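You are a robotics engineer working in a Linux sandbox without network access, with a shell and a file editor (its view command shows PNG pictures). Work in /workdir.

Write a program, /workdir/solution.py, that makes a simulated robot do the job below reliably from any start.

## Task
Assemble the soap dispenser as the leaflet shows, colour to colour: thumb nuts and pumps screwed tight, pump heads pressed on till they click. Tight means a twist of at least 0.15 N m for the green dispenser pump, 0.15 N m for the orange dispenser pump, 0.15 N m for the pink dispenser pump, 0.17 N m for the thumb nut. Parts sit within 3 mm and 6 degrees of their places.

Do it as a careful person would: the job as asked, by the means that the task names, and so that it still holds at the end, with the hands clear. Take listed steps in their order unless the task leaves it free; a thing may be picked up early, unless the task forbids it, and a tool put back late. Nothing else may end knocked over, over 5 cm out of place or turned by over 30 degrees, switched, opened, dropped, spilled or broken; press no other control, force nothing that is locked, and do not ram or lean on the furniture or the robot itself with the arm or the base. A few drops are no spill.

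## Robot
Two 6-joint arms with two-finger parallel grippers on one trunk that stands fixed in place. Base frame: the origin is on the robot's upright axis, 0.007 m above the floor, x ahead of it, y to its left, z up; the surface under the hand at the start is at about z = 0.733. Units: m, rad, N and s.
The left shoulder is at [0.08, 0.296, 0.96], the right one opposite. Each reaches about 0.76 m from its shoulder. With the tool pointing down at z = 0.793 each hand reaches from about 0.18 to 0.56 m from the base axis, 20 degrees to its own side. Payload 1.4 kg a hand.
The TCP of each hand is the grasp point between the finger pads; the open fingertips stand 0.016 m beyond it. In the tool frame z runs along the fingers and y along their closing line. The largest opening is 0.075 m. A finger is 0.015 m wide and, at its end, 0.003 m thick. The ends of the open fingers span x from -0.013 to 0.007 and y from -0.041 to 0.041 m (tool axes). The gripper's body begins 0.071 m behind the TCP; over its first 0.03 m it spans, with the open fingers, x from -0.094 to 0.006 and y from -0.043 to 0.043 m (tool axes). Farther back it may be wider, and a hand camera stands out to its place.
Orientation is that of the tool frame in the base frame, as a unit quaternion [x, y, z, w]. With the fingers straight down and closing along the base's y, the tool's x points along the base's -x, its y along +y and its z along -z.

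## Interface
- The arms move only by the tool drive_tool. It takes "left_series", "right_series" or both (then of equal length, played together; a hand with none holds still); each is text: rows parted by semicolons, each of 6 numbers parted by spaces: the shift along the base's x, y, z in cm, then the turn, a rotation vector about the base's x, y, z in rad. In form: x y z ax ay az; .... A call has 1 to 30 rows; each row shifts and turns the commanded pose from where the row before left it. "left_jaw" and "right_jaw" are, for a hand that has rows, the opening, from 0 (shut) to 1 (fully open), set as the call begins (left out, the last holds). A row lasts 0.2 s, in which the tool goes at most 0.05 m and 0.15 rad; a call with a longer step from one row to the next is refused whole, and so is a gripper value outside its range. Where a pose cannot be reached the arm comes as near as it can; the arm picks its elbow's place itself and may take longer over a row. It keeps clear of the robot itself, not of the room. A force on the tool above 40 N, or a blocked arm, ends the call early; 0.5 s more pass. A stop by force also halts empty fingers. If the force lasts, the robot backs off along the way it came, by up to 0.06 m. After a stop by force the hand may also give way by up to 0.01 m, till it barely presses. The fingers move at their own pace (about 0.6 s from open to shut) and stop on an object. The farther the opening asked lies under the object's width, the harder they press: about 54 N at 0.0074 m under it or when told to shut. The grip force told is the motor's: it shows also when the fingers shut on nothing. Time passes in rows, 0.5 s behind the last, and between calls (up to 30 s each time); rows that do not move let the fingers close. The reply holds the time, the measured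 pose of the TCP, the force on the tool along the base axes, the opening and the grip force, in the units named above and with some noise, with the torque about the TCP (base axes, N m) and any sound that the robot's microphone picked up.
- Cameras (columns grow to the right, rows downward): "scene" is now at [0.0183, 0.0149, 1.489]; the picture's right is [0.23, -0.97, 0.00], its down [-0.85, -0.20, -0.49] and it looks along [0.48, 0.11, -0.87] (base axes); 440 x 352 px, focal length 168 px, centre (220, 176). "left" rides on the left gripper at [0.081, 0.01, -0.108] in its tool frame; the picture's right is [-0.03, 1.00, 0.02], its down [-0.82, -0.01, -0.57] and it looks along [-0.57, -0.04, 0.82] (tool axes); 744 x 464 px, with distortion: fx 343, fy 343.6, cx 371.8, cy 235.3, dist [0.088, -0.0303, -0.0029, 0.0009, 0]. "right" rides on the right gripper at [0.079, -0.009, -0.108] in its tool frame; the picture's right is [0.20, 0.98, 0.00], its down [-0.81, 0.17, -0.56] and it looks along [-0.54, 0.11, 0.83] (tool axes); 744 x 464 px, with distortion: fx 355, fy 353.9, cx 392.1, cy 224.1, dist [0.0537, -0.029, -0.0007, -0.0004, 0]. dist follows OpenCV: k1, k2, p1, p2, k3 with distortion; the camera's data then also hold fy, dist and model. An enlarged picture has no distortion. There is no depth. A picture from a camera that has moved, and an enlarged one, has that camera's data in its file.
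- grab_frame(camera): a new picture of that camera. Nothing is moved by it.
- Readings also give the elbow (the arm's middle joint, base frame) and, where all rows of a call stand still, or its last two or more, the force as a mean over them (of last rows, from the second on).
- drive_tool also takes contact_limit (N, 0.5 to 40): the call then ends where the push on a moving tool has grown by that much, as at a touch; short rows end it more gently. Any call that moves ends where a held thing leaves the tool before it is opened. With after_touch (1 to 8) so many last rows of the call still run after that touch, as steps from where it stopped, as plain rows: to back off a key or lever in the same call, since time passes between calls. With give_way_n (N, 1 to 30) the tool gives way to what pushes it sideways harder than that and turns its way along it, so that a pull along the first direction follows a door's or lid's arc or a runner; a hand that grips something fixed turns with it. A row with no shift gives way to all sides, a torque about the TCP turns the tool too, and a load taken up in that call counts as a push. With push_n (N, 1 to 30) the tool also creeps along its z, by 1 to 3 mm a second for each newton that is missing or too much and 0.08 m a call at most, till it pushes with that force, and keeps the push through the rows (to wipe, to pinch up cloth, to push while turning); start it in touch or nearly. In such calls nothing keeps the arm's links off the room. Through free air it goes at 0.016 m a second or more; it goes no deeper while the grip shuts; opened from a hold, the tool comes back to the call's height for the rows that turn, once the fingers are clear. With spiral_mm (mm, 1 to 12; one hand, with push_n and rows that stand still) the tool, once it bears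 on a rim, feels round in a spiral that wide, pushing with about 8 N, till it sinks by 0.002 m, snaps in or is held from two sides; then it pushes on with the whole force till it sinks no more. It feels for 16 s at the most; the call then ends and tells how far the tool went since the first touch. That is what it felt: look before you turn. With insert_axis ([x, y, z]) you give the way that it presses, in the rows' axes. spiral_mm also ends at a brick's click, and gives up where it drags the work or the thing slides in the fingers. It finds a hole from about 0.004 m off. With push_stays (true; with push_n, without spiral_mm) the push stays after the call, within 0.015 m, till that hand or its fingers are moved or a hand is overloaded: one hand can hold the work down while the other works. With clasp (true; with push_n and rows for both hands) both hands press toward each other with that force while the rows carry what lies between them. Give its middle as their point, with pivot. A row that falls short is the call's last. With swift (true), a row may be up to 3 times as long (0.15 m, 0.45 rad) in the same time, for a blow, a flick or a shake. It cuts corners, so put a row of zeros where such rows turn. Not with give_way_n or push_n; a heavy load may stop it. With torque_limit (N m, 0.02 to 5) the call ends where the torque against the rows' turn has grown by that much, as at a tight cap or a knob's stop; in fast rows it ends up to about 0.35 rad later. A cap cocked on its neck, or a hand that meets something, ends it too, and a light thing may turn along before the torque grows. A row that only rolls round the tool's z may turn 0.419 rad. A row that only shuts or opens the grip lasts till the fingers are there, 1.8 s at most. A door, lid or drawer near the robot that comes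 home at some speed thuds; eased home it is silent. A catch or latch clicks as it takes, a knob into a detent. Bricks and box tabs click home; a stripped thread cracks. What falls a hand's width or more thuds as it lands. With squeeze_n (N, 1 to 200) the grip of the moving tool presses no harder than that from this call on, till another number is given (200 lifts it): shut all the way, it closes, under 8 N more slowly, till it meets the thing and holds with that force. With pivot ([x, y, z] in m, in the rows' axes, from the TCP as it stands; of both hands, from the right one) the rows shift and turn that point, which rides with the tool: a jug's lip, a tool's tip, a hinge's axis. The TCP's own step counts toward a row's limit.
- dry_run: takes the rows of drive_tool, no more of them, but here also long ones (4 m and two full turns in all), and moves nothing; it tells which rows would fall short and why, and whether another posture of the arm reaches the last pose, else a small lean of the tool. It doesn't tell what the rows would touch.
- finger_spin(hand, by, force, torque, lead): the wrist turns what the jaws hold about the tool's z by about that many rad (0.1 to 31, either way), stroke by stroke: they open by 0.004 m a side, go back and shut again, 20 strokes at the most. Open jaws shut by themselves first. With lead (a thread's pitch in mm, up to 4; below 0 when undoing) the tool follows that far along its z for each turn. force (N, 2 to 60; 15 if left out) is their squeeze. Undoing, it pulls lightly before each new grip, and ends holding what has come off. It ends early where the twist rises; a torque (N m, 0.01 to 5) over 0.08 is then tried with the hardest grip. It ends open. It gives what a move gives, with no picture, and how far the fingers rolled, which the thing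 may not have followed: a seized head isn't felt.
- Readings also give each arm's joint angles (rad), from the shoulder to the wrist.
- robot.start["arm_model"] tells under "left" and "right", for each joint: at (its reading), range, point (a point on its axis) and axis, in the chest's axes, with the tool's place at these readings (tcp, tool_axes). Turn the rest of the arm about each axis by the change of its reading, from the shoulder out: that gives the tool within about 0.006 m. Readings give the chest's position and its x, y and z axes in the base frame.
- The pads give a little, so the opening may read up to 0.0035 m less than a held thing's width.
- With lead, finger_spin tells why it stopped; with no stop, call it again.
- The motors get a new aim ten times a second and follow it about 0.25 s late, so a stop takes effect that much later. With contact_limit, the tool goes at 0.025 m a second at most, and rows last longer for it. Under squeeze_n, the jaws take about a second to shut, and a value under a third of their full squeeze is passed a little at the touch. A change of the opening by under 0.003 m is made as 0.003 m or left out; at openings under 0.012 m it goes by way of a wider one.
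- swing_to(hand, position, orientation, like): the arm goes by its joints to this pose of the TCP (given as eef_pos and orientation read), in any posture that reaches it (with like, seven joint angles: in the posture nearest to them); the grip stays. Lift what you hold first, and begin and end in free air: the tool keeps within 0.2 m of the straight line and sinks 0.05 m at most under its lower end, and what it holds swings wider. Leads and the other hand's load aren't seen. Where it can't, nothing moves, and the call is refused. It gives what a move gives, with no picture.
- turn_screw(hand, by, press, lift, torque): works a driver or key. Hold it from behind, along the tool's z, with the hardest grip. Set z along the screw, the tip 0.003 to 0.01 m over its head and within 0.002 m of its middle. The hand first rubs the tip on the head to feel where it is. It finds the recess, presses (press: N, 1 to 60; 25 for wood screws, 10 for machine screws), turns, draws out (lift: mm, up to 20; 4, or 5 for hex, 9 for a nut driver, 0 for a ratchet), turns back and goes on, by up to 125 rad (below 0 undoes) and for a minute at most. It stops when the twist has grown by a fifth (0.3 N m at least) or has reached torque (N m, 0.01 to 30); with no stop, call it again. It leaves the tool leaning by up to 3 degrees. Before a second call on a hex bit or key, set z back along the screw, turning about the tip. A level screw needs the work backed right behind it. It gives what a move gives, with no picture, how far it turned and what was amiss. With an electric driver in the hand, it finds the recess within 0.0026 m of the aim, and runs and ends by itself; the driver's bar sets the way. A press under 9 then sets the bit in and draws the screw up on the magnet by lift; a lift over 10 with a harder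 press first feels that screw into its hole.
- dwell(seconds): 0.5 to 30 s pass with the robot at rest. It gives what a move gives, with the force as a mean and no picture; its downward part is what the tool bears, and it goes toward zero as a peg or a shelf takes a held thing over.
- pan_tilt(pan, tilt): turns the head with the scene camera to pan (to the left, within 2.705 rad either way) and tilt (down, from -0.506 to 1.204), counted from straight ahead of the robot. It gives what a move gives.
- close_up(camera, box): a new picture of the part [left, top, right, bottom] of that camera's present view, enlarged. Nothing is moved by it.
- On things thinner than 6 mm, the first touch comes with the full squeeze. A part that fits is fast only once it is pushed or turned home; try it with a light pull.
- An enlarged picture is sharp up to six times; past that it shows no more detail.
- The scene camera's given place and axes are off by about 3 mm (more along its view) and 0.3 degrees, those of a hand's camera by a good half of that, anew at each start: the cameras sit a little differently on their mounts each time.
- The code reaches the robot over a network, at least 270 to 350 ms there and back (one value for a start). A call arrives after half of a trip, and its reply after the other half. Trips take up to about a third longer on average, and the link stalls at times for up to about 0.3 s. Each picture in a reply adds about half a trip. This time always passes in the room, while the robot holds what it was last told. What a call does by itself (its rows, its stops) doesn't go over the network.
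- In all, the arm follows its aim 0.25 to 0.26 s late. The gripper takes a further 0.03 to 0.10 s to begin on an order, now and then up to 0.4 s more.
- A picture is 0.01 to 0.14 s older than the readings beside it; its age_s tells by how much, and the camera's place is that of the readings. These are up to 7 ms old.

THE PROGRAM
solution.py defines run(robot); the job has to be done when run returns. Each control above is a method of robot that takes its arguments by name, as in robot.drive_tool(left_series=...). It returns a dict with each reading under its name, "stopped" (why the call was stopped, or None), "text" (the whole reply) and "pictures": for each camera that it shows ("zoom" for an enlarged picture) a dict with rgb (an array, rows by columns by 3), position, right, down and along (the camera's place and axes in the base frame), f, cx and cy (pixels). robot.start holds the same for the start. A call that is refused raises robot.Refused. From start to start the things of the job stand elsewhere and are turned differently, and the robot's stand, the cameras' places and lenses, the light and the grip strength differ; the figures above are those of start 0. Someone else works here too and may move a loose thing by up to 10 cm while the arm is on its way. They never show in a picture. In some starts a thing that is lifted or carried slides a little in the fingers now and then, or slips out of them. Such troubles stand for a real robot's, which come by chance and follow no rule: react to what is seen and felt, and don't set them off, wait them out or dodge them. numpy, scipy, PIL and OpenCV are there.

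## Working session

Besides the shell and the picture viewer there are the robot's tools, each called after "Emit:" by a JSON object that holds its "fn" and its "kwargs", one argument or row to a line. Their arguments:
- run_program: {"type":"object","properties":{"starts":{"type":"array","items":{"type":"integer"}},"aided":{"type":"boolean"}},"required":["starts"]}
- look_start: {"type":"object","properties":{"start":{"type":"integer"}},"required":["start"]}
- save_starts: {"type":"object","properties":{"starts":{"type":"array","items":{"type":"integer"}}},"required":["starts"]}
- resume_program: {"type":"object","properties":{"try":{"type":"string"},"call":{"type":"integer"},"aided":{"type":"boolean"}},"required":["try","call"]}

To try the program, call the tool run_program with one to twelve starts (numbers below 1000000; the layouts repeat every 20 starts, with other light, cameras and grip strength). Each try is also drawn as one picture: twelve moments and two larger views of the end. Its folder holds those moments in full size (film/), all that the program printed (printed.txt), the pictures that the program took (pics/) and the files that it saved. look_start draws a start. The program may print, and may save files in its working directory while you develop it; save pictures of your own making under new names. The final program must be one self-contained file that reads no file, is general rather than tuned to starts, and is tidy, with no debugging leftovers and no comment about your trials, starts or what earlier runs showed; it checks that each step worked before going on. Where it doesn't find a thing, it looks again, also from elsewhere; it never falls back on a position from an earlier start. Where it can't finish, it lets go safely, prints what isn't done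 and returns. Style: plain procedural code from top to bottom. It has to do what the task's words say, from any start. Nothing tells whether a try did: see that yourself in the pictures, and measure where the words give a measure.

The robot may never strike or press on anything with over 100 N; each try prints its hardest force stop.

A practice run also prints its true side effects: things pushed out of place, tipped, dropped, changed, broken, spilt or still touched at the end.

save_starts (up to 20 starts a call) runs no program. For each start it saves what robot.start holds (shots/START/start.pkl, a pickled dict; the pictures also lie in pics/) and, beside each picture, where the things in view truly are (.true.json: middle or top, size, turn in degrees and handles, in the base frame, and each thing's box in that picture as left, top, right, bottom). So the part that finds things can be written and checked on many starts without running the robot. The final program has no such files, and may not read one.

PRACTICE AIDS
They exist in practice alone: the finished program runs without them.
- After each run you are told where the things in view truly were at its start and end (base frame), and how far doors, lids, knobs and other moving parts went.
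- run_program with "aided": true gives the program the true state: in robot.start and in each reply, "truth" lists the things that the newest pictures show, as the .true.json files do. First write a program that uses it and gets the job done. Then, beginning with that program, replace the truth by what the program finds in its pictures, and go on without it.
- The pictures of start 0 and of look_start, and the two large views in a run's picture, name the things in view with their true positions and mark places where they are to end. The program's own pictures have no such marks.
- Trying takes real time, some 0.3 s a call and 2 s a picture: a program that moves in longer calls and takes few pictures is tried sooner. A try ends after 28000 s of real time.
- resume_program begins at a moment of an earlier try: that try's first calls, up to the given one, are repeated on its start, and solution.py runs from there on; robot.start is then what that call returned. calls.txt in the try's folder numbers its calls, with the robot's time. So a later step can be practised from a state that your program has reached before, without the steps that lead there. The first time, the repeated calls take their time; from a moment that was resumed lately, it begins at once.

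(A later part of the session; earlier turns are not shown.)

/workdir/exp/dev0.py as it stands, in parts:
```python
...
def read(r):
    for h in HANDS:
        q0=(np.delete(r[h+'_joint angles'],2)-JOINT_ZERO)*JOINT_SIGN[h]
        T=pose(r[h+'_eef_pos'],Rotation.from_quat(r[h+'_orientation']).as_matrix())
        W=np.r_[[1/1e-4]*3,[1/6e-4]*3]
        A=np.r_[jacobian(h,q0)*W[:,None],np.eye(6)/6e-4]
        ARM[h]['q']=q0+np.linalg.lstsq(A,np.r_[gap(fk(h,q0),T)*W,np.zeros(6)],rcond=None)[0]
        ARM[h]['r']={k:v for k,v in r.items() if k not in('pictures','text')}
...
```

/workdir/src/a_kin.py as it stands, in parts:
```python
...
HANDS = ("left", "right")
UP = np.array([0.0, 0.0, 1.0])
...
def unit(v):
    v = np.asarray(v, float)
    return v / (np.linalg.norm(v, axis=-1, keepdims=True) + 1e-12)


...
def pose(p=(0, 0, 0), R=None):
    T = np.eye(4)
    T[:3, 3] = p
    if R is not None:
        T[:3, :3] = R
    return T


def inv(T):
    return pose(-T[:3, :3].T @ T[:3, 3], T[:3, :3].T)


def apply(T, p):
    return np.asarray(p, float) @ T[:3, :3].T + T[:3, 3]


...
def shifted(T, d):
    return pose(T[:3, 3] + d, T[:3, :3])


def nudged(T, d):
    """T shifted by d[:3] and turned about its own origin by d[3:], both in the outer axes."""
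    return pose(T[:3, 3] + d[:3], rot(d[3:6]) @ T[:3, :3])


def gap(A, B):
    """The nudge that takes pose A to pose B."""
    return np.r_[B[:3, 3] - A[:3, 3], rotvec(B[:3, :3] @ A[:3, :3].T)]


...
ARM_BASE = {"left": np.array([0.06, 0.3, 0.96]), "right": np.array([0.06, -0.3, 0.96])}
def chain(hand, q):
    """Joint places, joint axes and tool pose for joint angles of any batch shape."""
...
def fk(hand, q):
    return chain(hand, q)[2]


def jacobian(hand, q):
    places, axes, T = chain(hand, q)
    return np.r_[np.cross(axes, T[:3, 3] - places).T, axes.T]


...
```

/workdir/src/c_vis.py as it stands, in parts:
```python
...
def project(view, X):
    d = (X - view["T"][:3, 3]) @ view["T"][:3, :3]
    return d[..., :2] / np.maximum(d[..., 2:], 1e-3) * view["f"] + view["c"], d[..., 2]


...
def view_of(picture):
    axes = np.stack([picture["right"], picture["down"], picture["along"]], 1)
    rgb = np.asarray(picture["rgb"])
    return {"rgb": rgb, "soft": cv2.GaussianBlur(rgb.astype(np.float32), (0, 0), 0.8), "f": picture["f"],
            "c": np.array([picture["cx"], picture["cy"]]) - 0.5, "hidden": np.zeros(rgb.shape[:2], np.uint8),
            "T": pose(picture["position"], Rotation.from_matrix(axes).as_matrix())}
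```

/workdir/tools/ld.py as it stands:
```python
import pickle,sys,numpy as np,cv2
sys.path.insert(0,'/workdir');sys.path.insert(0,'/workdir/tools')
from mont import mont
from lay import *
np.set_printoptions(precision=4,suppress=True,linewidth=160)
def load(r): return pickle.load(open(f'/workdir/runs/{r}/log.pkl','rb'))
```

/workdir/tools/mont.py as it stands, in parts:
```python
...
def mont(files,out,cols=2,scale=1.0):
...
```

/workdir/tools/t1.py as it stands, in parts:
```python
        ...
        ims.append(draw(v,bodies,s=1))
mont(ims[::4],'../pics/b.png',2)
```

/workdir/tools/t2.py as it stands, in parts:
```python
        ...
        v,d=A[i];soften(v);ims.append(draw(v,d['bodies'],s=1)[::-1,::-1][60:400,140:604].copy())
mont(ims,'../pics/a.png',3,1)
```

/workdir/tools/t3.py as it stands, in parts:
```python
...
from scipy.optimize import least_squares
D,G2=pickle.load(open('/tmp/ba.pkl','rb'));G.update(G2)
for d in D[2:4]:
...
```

```bash
cd /workdir/tools; cat > t4.py <<'E'
from dv import *
from scipy.optimize import least_squares
K=pickle.load(open('/tmp/kin.pkl','rb'))
def tau(h,q):
    P,A,T=chain(h,q)
    M=[(1,1.3,(P[1]+P[2])/2),(2,1.0,(P[2]+P[3])/2),(3,.45,P[4]+.035*A[4]-.03*unit(P[4]-P[3])),(4,.4,P[4]),(5,.75,apply(T,[-.04,0,-.09]))]
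    return np.array([sum(np.cross(c-P[j],-9.81*m*UP)@A[j] for i,m,c in M if i>=j) for j in range(6)])
for key,L in K.items():
    h=key[1];Q=np.array([l[0] for l in L]);TA=np.array([tau(h,q) for q in Q]);out=[]
    for mode in ('none','link','sin'):
        def res(x):
            dq=x[:6]+x[6:12]*TA+(mode=='sin')*(x[24:30]*np.sin(Q-Q.mean(0))+x[30:36]*(np.cos(Q-Q.mean(0))-1))
            r=[]
            for q,e,l in zip(Q,dq,L):
                P,A,T=chain(h,q+e)
                if mode=='link': T=shifted(T,x[24:30]@np.diff(np.r_[P,[T[:3,3]]],axis=0))
                r.append(gap(nudged(pose([.45,0,.75]),np.r_[x[18:21]*.1,0,0,x[23]])@pose([-.45,0,-.75])@T@nudged(l[1],x[12:18]),l[2]))
            return np.r_[(np.array(r)/([.0004]*3+[.002]*3)).ravel(),x[:6]/.05,x[6:12]/.03,x[12:15]/.002,x[15:18]/.003,x[18:24]/.005,x[24:]/.05]
        o=least_squares(res,np.zeros(36),loss='soft_l1',max_nfev=15);x=o.x;r=o.fun[:6*len(L)].reshape(-1,6)
        out+=[mode,'%.2f %.2f'%(np.sqrt((r[:,:3]**2).mean())*.4,np.sqrt((r[:,3:]**2).mean())*.115)]
    print(key,*out,'\n  sag',np.degrees(x[7:12]).round(2),'sin',np.degrees(x[24:30]).round(1),np.degrees(x[30:]).round(1),'cam',(x[12:15]*1e3).round(1))
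E
python3 t4.py
```

```text
(2, 'left') none 0.50 0.13 link 0.49 0.13 sin 0.47 0.10 
  sag [ 0.04 -0.07  0.45  0.28 -0.02] sin [-0.5  0.2  0.  -0.2 -0.4 -0. ] [ 0.2 -0.  -0.2  0.1  0.1  0.2] cam [-2.1  1.7 -0.1]
(2, 'right') none 0.79 0.15 link 0.80 0.15 sin 0.76 0.15 
  sag [0.13 0.12 0.2  0.07 0.  ] sin [ 0.2 -0.8 -0.1 -0.5 -0.2  0.2] [-0.4  0.7 -0.5  0.8 -0.4  0. ] cam [ 0.1  0.6 -0.9]
(18, 'left') none 1.64 0.28 link 2.29 0.41 sin 1.58 0.32 
  sag [ 0.    0.25  0.14 -0.03  0.  ] sin [-0.2  0.1 -0.   0.   0.   0. ] [-0.  -0.  -0.  -0.  -0.   0.4] cam [ 0.1 -4.1 -2.5]
(18, 'right') none 0.57 0.12 link 0.56 0.12 sin 0.44 0.09 
  sag [ 0.12  0.02  1.39  0.52 -0.  ] sin [-0.5 -0.7  0.6  1.1 -0.6  0.1] [-0.9  0.4  0.   0.5  3.4 -0. ] cam [-2.  -1.4  0.5]
(0, 'left') none 0.58 0.14 link 0.66 0.14 sin 0.56 0.13 
  sag [-0.02  0.12  0.06  0.11  0.  ] sin [-0.2  0.6 -0.2 -0.9 -0.3 -0.2] [-0.   0.1  0.1 -0.1 -0.2  0.4] cam [ 2.7 -1.1 -1.4]
(0, 'right') none 4.64 0.60 link 4.37 0.53 sin 4.59 0.92 
  sag [0.18 0.11 0.14 0.01 0.  ] sin [-0.2 -0.1  0.   0.1  0.   0. ] [-0.  -0.   0.   0.   0.   0.2] cam [ -5.8 -11.2 -11.8]
(14, 'left') none 2.04 0.35 link 0.92 0.13 sin 1.67 0.40 
  sag [-0.04  0.03  0.12  0.15 -0.  ] sin [ 0.1  1.3 -0.5 -0.8 -0.4 -0. ] [ 0.   0.1 -0.1 -0.1 -0.   0.4] cam [ 3.4 -1.2  8.3]
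(14, 'right') none 4.52 0.81 link 2.63 0.15 sin 4.35 1.52 
  sag [ 0.2   0.21  0.16 -0.01  0.  ] sin [-0.1 -0.1  0.1  0.   0.   0.1] [-0.  -0.  -0.  -0.  -0.   0.2] cam [ -9.4 -10.7 -11.3]
```

```bash
cd /workdir/tools; cat > t4.py <<'E'
from dv import *
K=pickle.load(open('/tmp/kin.pkl','rb'))
LOGS=[l for r in('007_start2','007_start18','006_start0','006_start14','006_start2') for l in load(r)[0]]
pickle.dump(LOGS,open('/tmp/logs.pkl','wb'))
def tau(h,q):
    P,A,T=chain(h,q)
    M=[(1,1.3,(P[1]+P[2])/2),(2,1.0,(P[2]+P[3])/2),(3,.45,P[4]+.035*A[4]-.03*unit(P[4]-P[3])),(4,.4,P[4]),(5,.75,apply(T,[-.04,0,-.09]))]
    return np.array([sum(np.cross(c-P[j],-9.81*m*UP)@A[j] for i,m,c in M if i>=j) for j in range(6)])
for key,L in K.items():
    h=key[1];Q=np.array([l[0] for l in L]);TA=np.array([tau(h,q) for q in Q]);out=[]
    DR=[]
    for q in Q:
        i=[i for i,l in enumerate(LOGS) if np.array_equal(l[2],q)][-1];DR.append(np.sign(q-LOGS[i-2][2]) if LOGS[i-2][0]==h else np.sign(LOGS[i][1]-q))
    DR=np.array(DR)
    for mode in ('none','tau','dir'):
        def res(x):
            dq=x[:6]+x[6:12]*TA+(mode=='tau')*x[24:30]*np.tanh(TA/.1)+(mode=='dir')*x[24:30]*DR
            M=nudged(pose(ARM_BASE[h]),x[18:24])@pose(-ARM_BASE[h])
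            r=[gap(M@T@nudged(l[1],x[12:18]),l[2]) for T,l in zip(fk(h,Q+dq),L)]
            return np.r_[(np.array(r)/([.0004]*3+[.002]*3)).ravel(),x[:6]/.05,x[6:12]/.01,x[12:15]/.002,x[15:18]/.003,x[18:21]/.01,x[21:24]/.02,x[24:]/.01]
        x=np.zeros(30)
        for it in range(3):
            r=res(x);J=np.array([(res(x+1e-6*e)-r)/1e-6 for e in np.eye(30)]).T;x-=np.linalg.lstsq(J,r,rcond=None)[0]
        r=res(x)[:6*len(L)].reshape(-1,6)
        out+=[mode,'%.2f %.2f'%(np.sqrt((r[:,:3]**2).mean())*.4,np.sqrt((r[:,3:]**2).mean())*.115)]
    print(key,*out,'off',np.degrees(x[:6]).round(1),'\n  sag',np.degrees(x[7:12]).round(2),'dir',np.degrees(x[24:30]).round(2),'cam',(x[12:15]*1e3).round(1),'base',(x[18:21]*1e3).round(1),np.degrees(x[21:24]).round(1))
for h in HANDS:
    E=np.array([l[1]-l[2] for l in LOGS if l[0]==h and not l[3]['stopped']]);print(h,np.percentile(E,[15,50,85],axis=0))
E
python3 t4.py
```

```text
(2, 'left') none 0.44 0.11 tau 0.42 0.10 dir 0.23 0.05 off [ 0.3  0.4  0.6  0.  -2.1 -2. ] 
  sag [ 0.04 -0.09  0.51  0.66 -0.  ] dir [-0.14 -0.03  0.01 -0.02 -0.1  -0.03] cam [-2.1  2.  -0.4] base [1.3 5.1 2.6] [ 0.1 -0.6  0.1]
(2, 'right') none 0.50 0.10 tau 0.49 0.09 dir 0.39 0.07 off [ 0.2  1.3 -0.8 -1.2 -1.1  1.7] 
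  sag [-0.01  0.11  0.35  0.6  -0.  ] dir [-0.1  -0.03 -0.   -0.01 -0.11 -0.03] cam [ 0.3 -0.  -1.1] base [-6.  -0.6  4.7] [-0.1 -0.7  0. ]
(18, 'left') none 0.51 0.11 tau 0.50 0.11 dir 0.20 0.04 off [-0.5  0.6  0.   1.9 -0.1 -3.4] 
  sag [ 0.03 -0.02  0.46  0.96  0.  ] dir [-0.15 -0.02  0.02 -0.08 -0.09 -0.05] cam [ 1.4 -1.4  0.6] base [ 8.4  8.2 -1.5] [ 0.1 -0.7 -0.1]
(18, 'right') none 0.43 0.11 tau 0.44 0.10 dir 0.35 0.08 off [-0.9 -0.5  0.1  1.1  1.7  0.3] 
  sag [ 0.06  0.    0.34  0.36 -0.  ] dir [-0.07 -0.03  0.07 -0.03 -0.14 -0.01] cam [-1.6 -1.2 -0.5] base [ 1.1  2.8 -3.5] [-0.  -0.5 -0.1]
(0, 'left') none 0.40 0.09 tau 0.39 0.09 dir 0.15 0.04 off [-0.   0.1  0.7 -2.2  1.1 -1.1] 
  sag [ 0.04  0.01  0.24  0.51 -0.  ] dir [-0.14 -0.01  0.02  0.01 -0.06 -0.04] cam [ 1.7 -0.4 -1.4] base [-6.9 -2.1  2.4] [-0.  -0.8 -0. ]
(0, 'right') none 0.56 0.12 tau 0.56 0.12 dir 0.22 0.04 off [ 0.3  0.3 -0.2  3.8 -1.1 -3.2] 
  sag [ 0.04  0.03  0.29  0.29 -0.  ] dir [-0.16 -0.06  0.03 -0.04 -0.1  -0.02] cam [ 2.4 -1.2  0.6] base [17.7  0.5 -3.4] [-0.2 -0.8  0. ]
(14, 'left') none 0.34 0.10 tau 0.34 0.10 dir 0.18 0.05 off [-0.3  0.2  0.1 -3.9  1.  -0.1] 
  sag [ 0.03 -0.01  0.29  0.35 -0.  ] dir [-0.11  0.01  0.01 -0.01 -0.09 -0.03] cam [-1.1  0.1  3.4] base [-15.6   0.4   2.6] [ 0.1 -0.6 -0. ]
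(14, 'right') none 0.63 0.10 tau 0.63 0.10 dir 0.21 0.05 off [-0.7 -0.1 -0.5  3.9  1.6 -4.6] 
  sag [ 0.04  0.07  0.27  0.32 -0.  ] dir [-0.17 -0.08  0.   -0.   -0.13 -0.03] cam [1.2 1.9 0.6] base [13.9  3.4 -3.3] [-0.5 -0.4 -0.1]
left [[-0.0071 -0.0836 -0.0115 -0.0131 -0.0111 -0.1058]
 [-0.0013 -0.0105  0.0071 -0.0043  0.0071 -0.0041]
 [ 0.0068  0.0144  0.1093  0.011   0.0645  0.0094]]
right [[-0.0051 -0.0163 -0.0154 -0.0111 -0.0111 -0.0081]
 [-0.0009 -0.0085 -0.     -0.0005 -0.004  -0.0003]
 [ 0.0036  0.0168  0.0108  0.0109  0.0111  0.0082]]
```

```bash
cd /workdir/tools
cat > t5.py <<'E'
exec(open('t4.py').read().replace("for key,L in K.items():","for key,L in [((2,'right'),K[2,'right'])]:").replace("print(","(lambda *a:0)("))
h='right';L,P,S=load('007_start2');D,G2=pickle.load(open('/tmp/ba.pkl','rb'))
Ts=D[0]['groups'][0][0]['T'];M=nudged(pose(ARM_BASE[h]),x[18:24])@pose(-ARM_BASE[h])
GP=[p for p in P if p.get('what')=='grip'];OW=[p for p in P if p.get('what')=='own']
ims=[]
def rect(v,T,plane,a0,a1,z0,z1,res,off=0):
    zs,as_=np.meshgrid(np.arange(z1,z0,-1/res),np.arange(a1,a0,-1/res))
    X=np.stack([as_,0*zs+off,zs] if plane=='x' else [0*zs+off,as_,zs],-1)/1000
    u=project(v,apply(T,X))[0].astype(np.float32);im=cv2.remap(v['rgb'],u,None,cv2.INTER_CUBIC);im=(255*(im/255.)**.55).astype(np.uint8)
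    for z in range(-300,300,10):
        for a in range(-300,300,10): cv2.circle(im,(int((z1-z)*res),int((a1-a)*res)),1,(0,255,255) if z%50 or a%50 else (255,0,0),-1)
        if z%20==0: cv2.putText(im,str(z),(int((z1-z)*res)-10,12),0,.35,(255,255,0));cv2.putText(im,str(z),(0,int((a1-z)*res)+4),0,.35,(255,255,0))
    print(apply(inv(T),v['T'][:3,3]))
    return im
for i,pl,a0,a1,off in((2,'x',-110,120,0),(0,'y',-90,90,-44)):
    q=OW[2*i]['q'];T=M@fk(h,q+x[:6]+x[6:12]*tau(h,q));v=view_of(GP[2*i]);v['T']=Ts
    ims.append(rect(v,T,pl,a0,a1,-300,35,3.2,off))
mont(ims,'../pics/a.png',1)
A=[];B=[]
for l in LOGS:
    if l[3]['stopped'] or np.abs(l[1]-l[2]).max()>.03: continue
    A.append(l[1]-l[2]);B.append(jacobian(l[0],l[2]).T@np.r_[l[3][l[0]+'_ft_force'],l[3][l[0]+'_moment']])
A=np.array(A);B=np.array(B)
for j in range(6): print(j,np.polyfit(A[:,j],B[:,j],1),np.corrcoef(A[:,j],B[:,j])[0,1].round(2),np.percentile(B[:,j],[10,90]))
sv=view_of(P[0]);
mont([cv2.resize(P[0]['rgb'],None,fx=2,fy=2)[350:],OW[1]['rgb'][::2,::2],OW[7]['rgb'][::2,::2]],'../pics/b.png',2)
E
python3 t5.py
```

```text
[-0.2533 -0.5066 -0.1183]
[-0.5405  0.0475 -0.1215]
0 [-13.2416  -0.0441] -0.21 [-0.4301  0.316 ]
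1 [19.0992  0.1874] 0.56 [-0.395   0.7663]
2 [-66.6564   0.089 ] -0.72 [-1.0365  1.494 ]
3 [30.0481  0.1271] 0.35 [-0.7695  1.2485]
4 [-1.6503 -0.0152] -0.13 [-0.1553  0.1345]
5 [-3.4716 -0.0171] -0.25 [-0.1296  0.1199]
```

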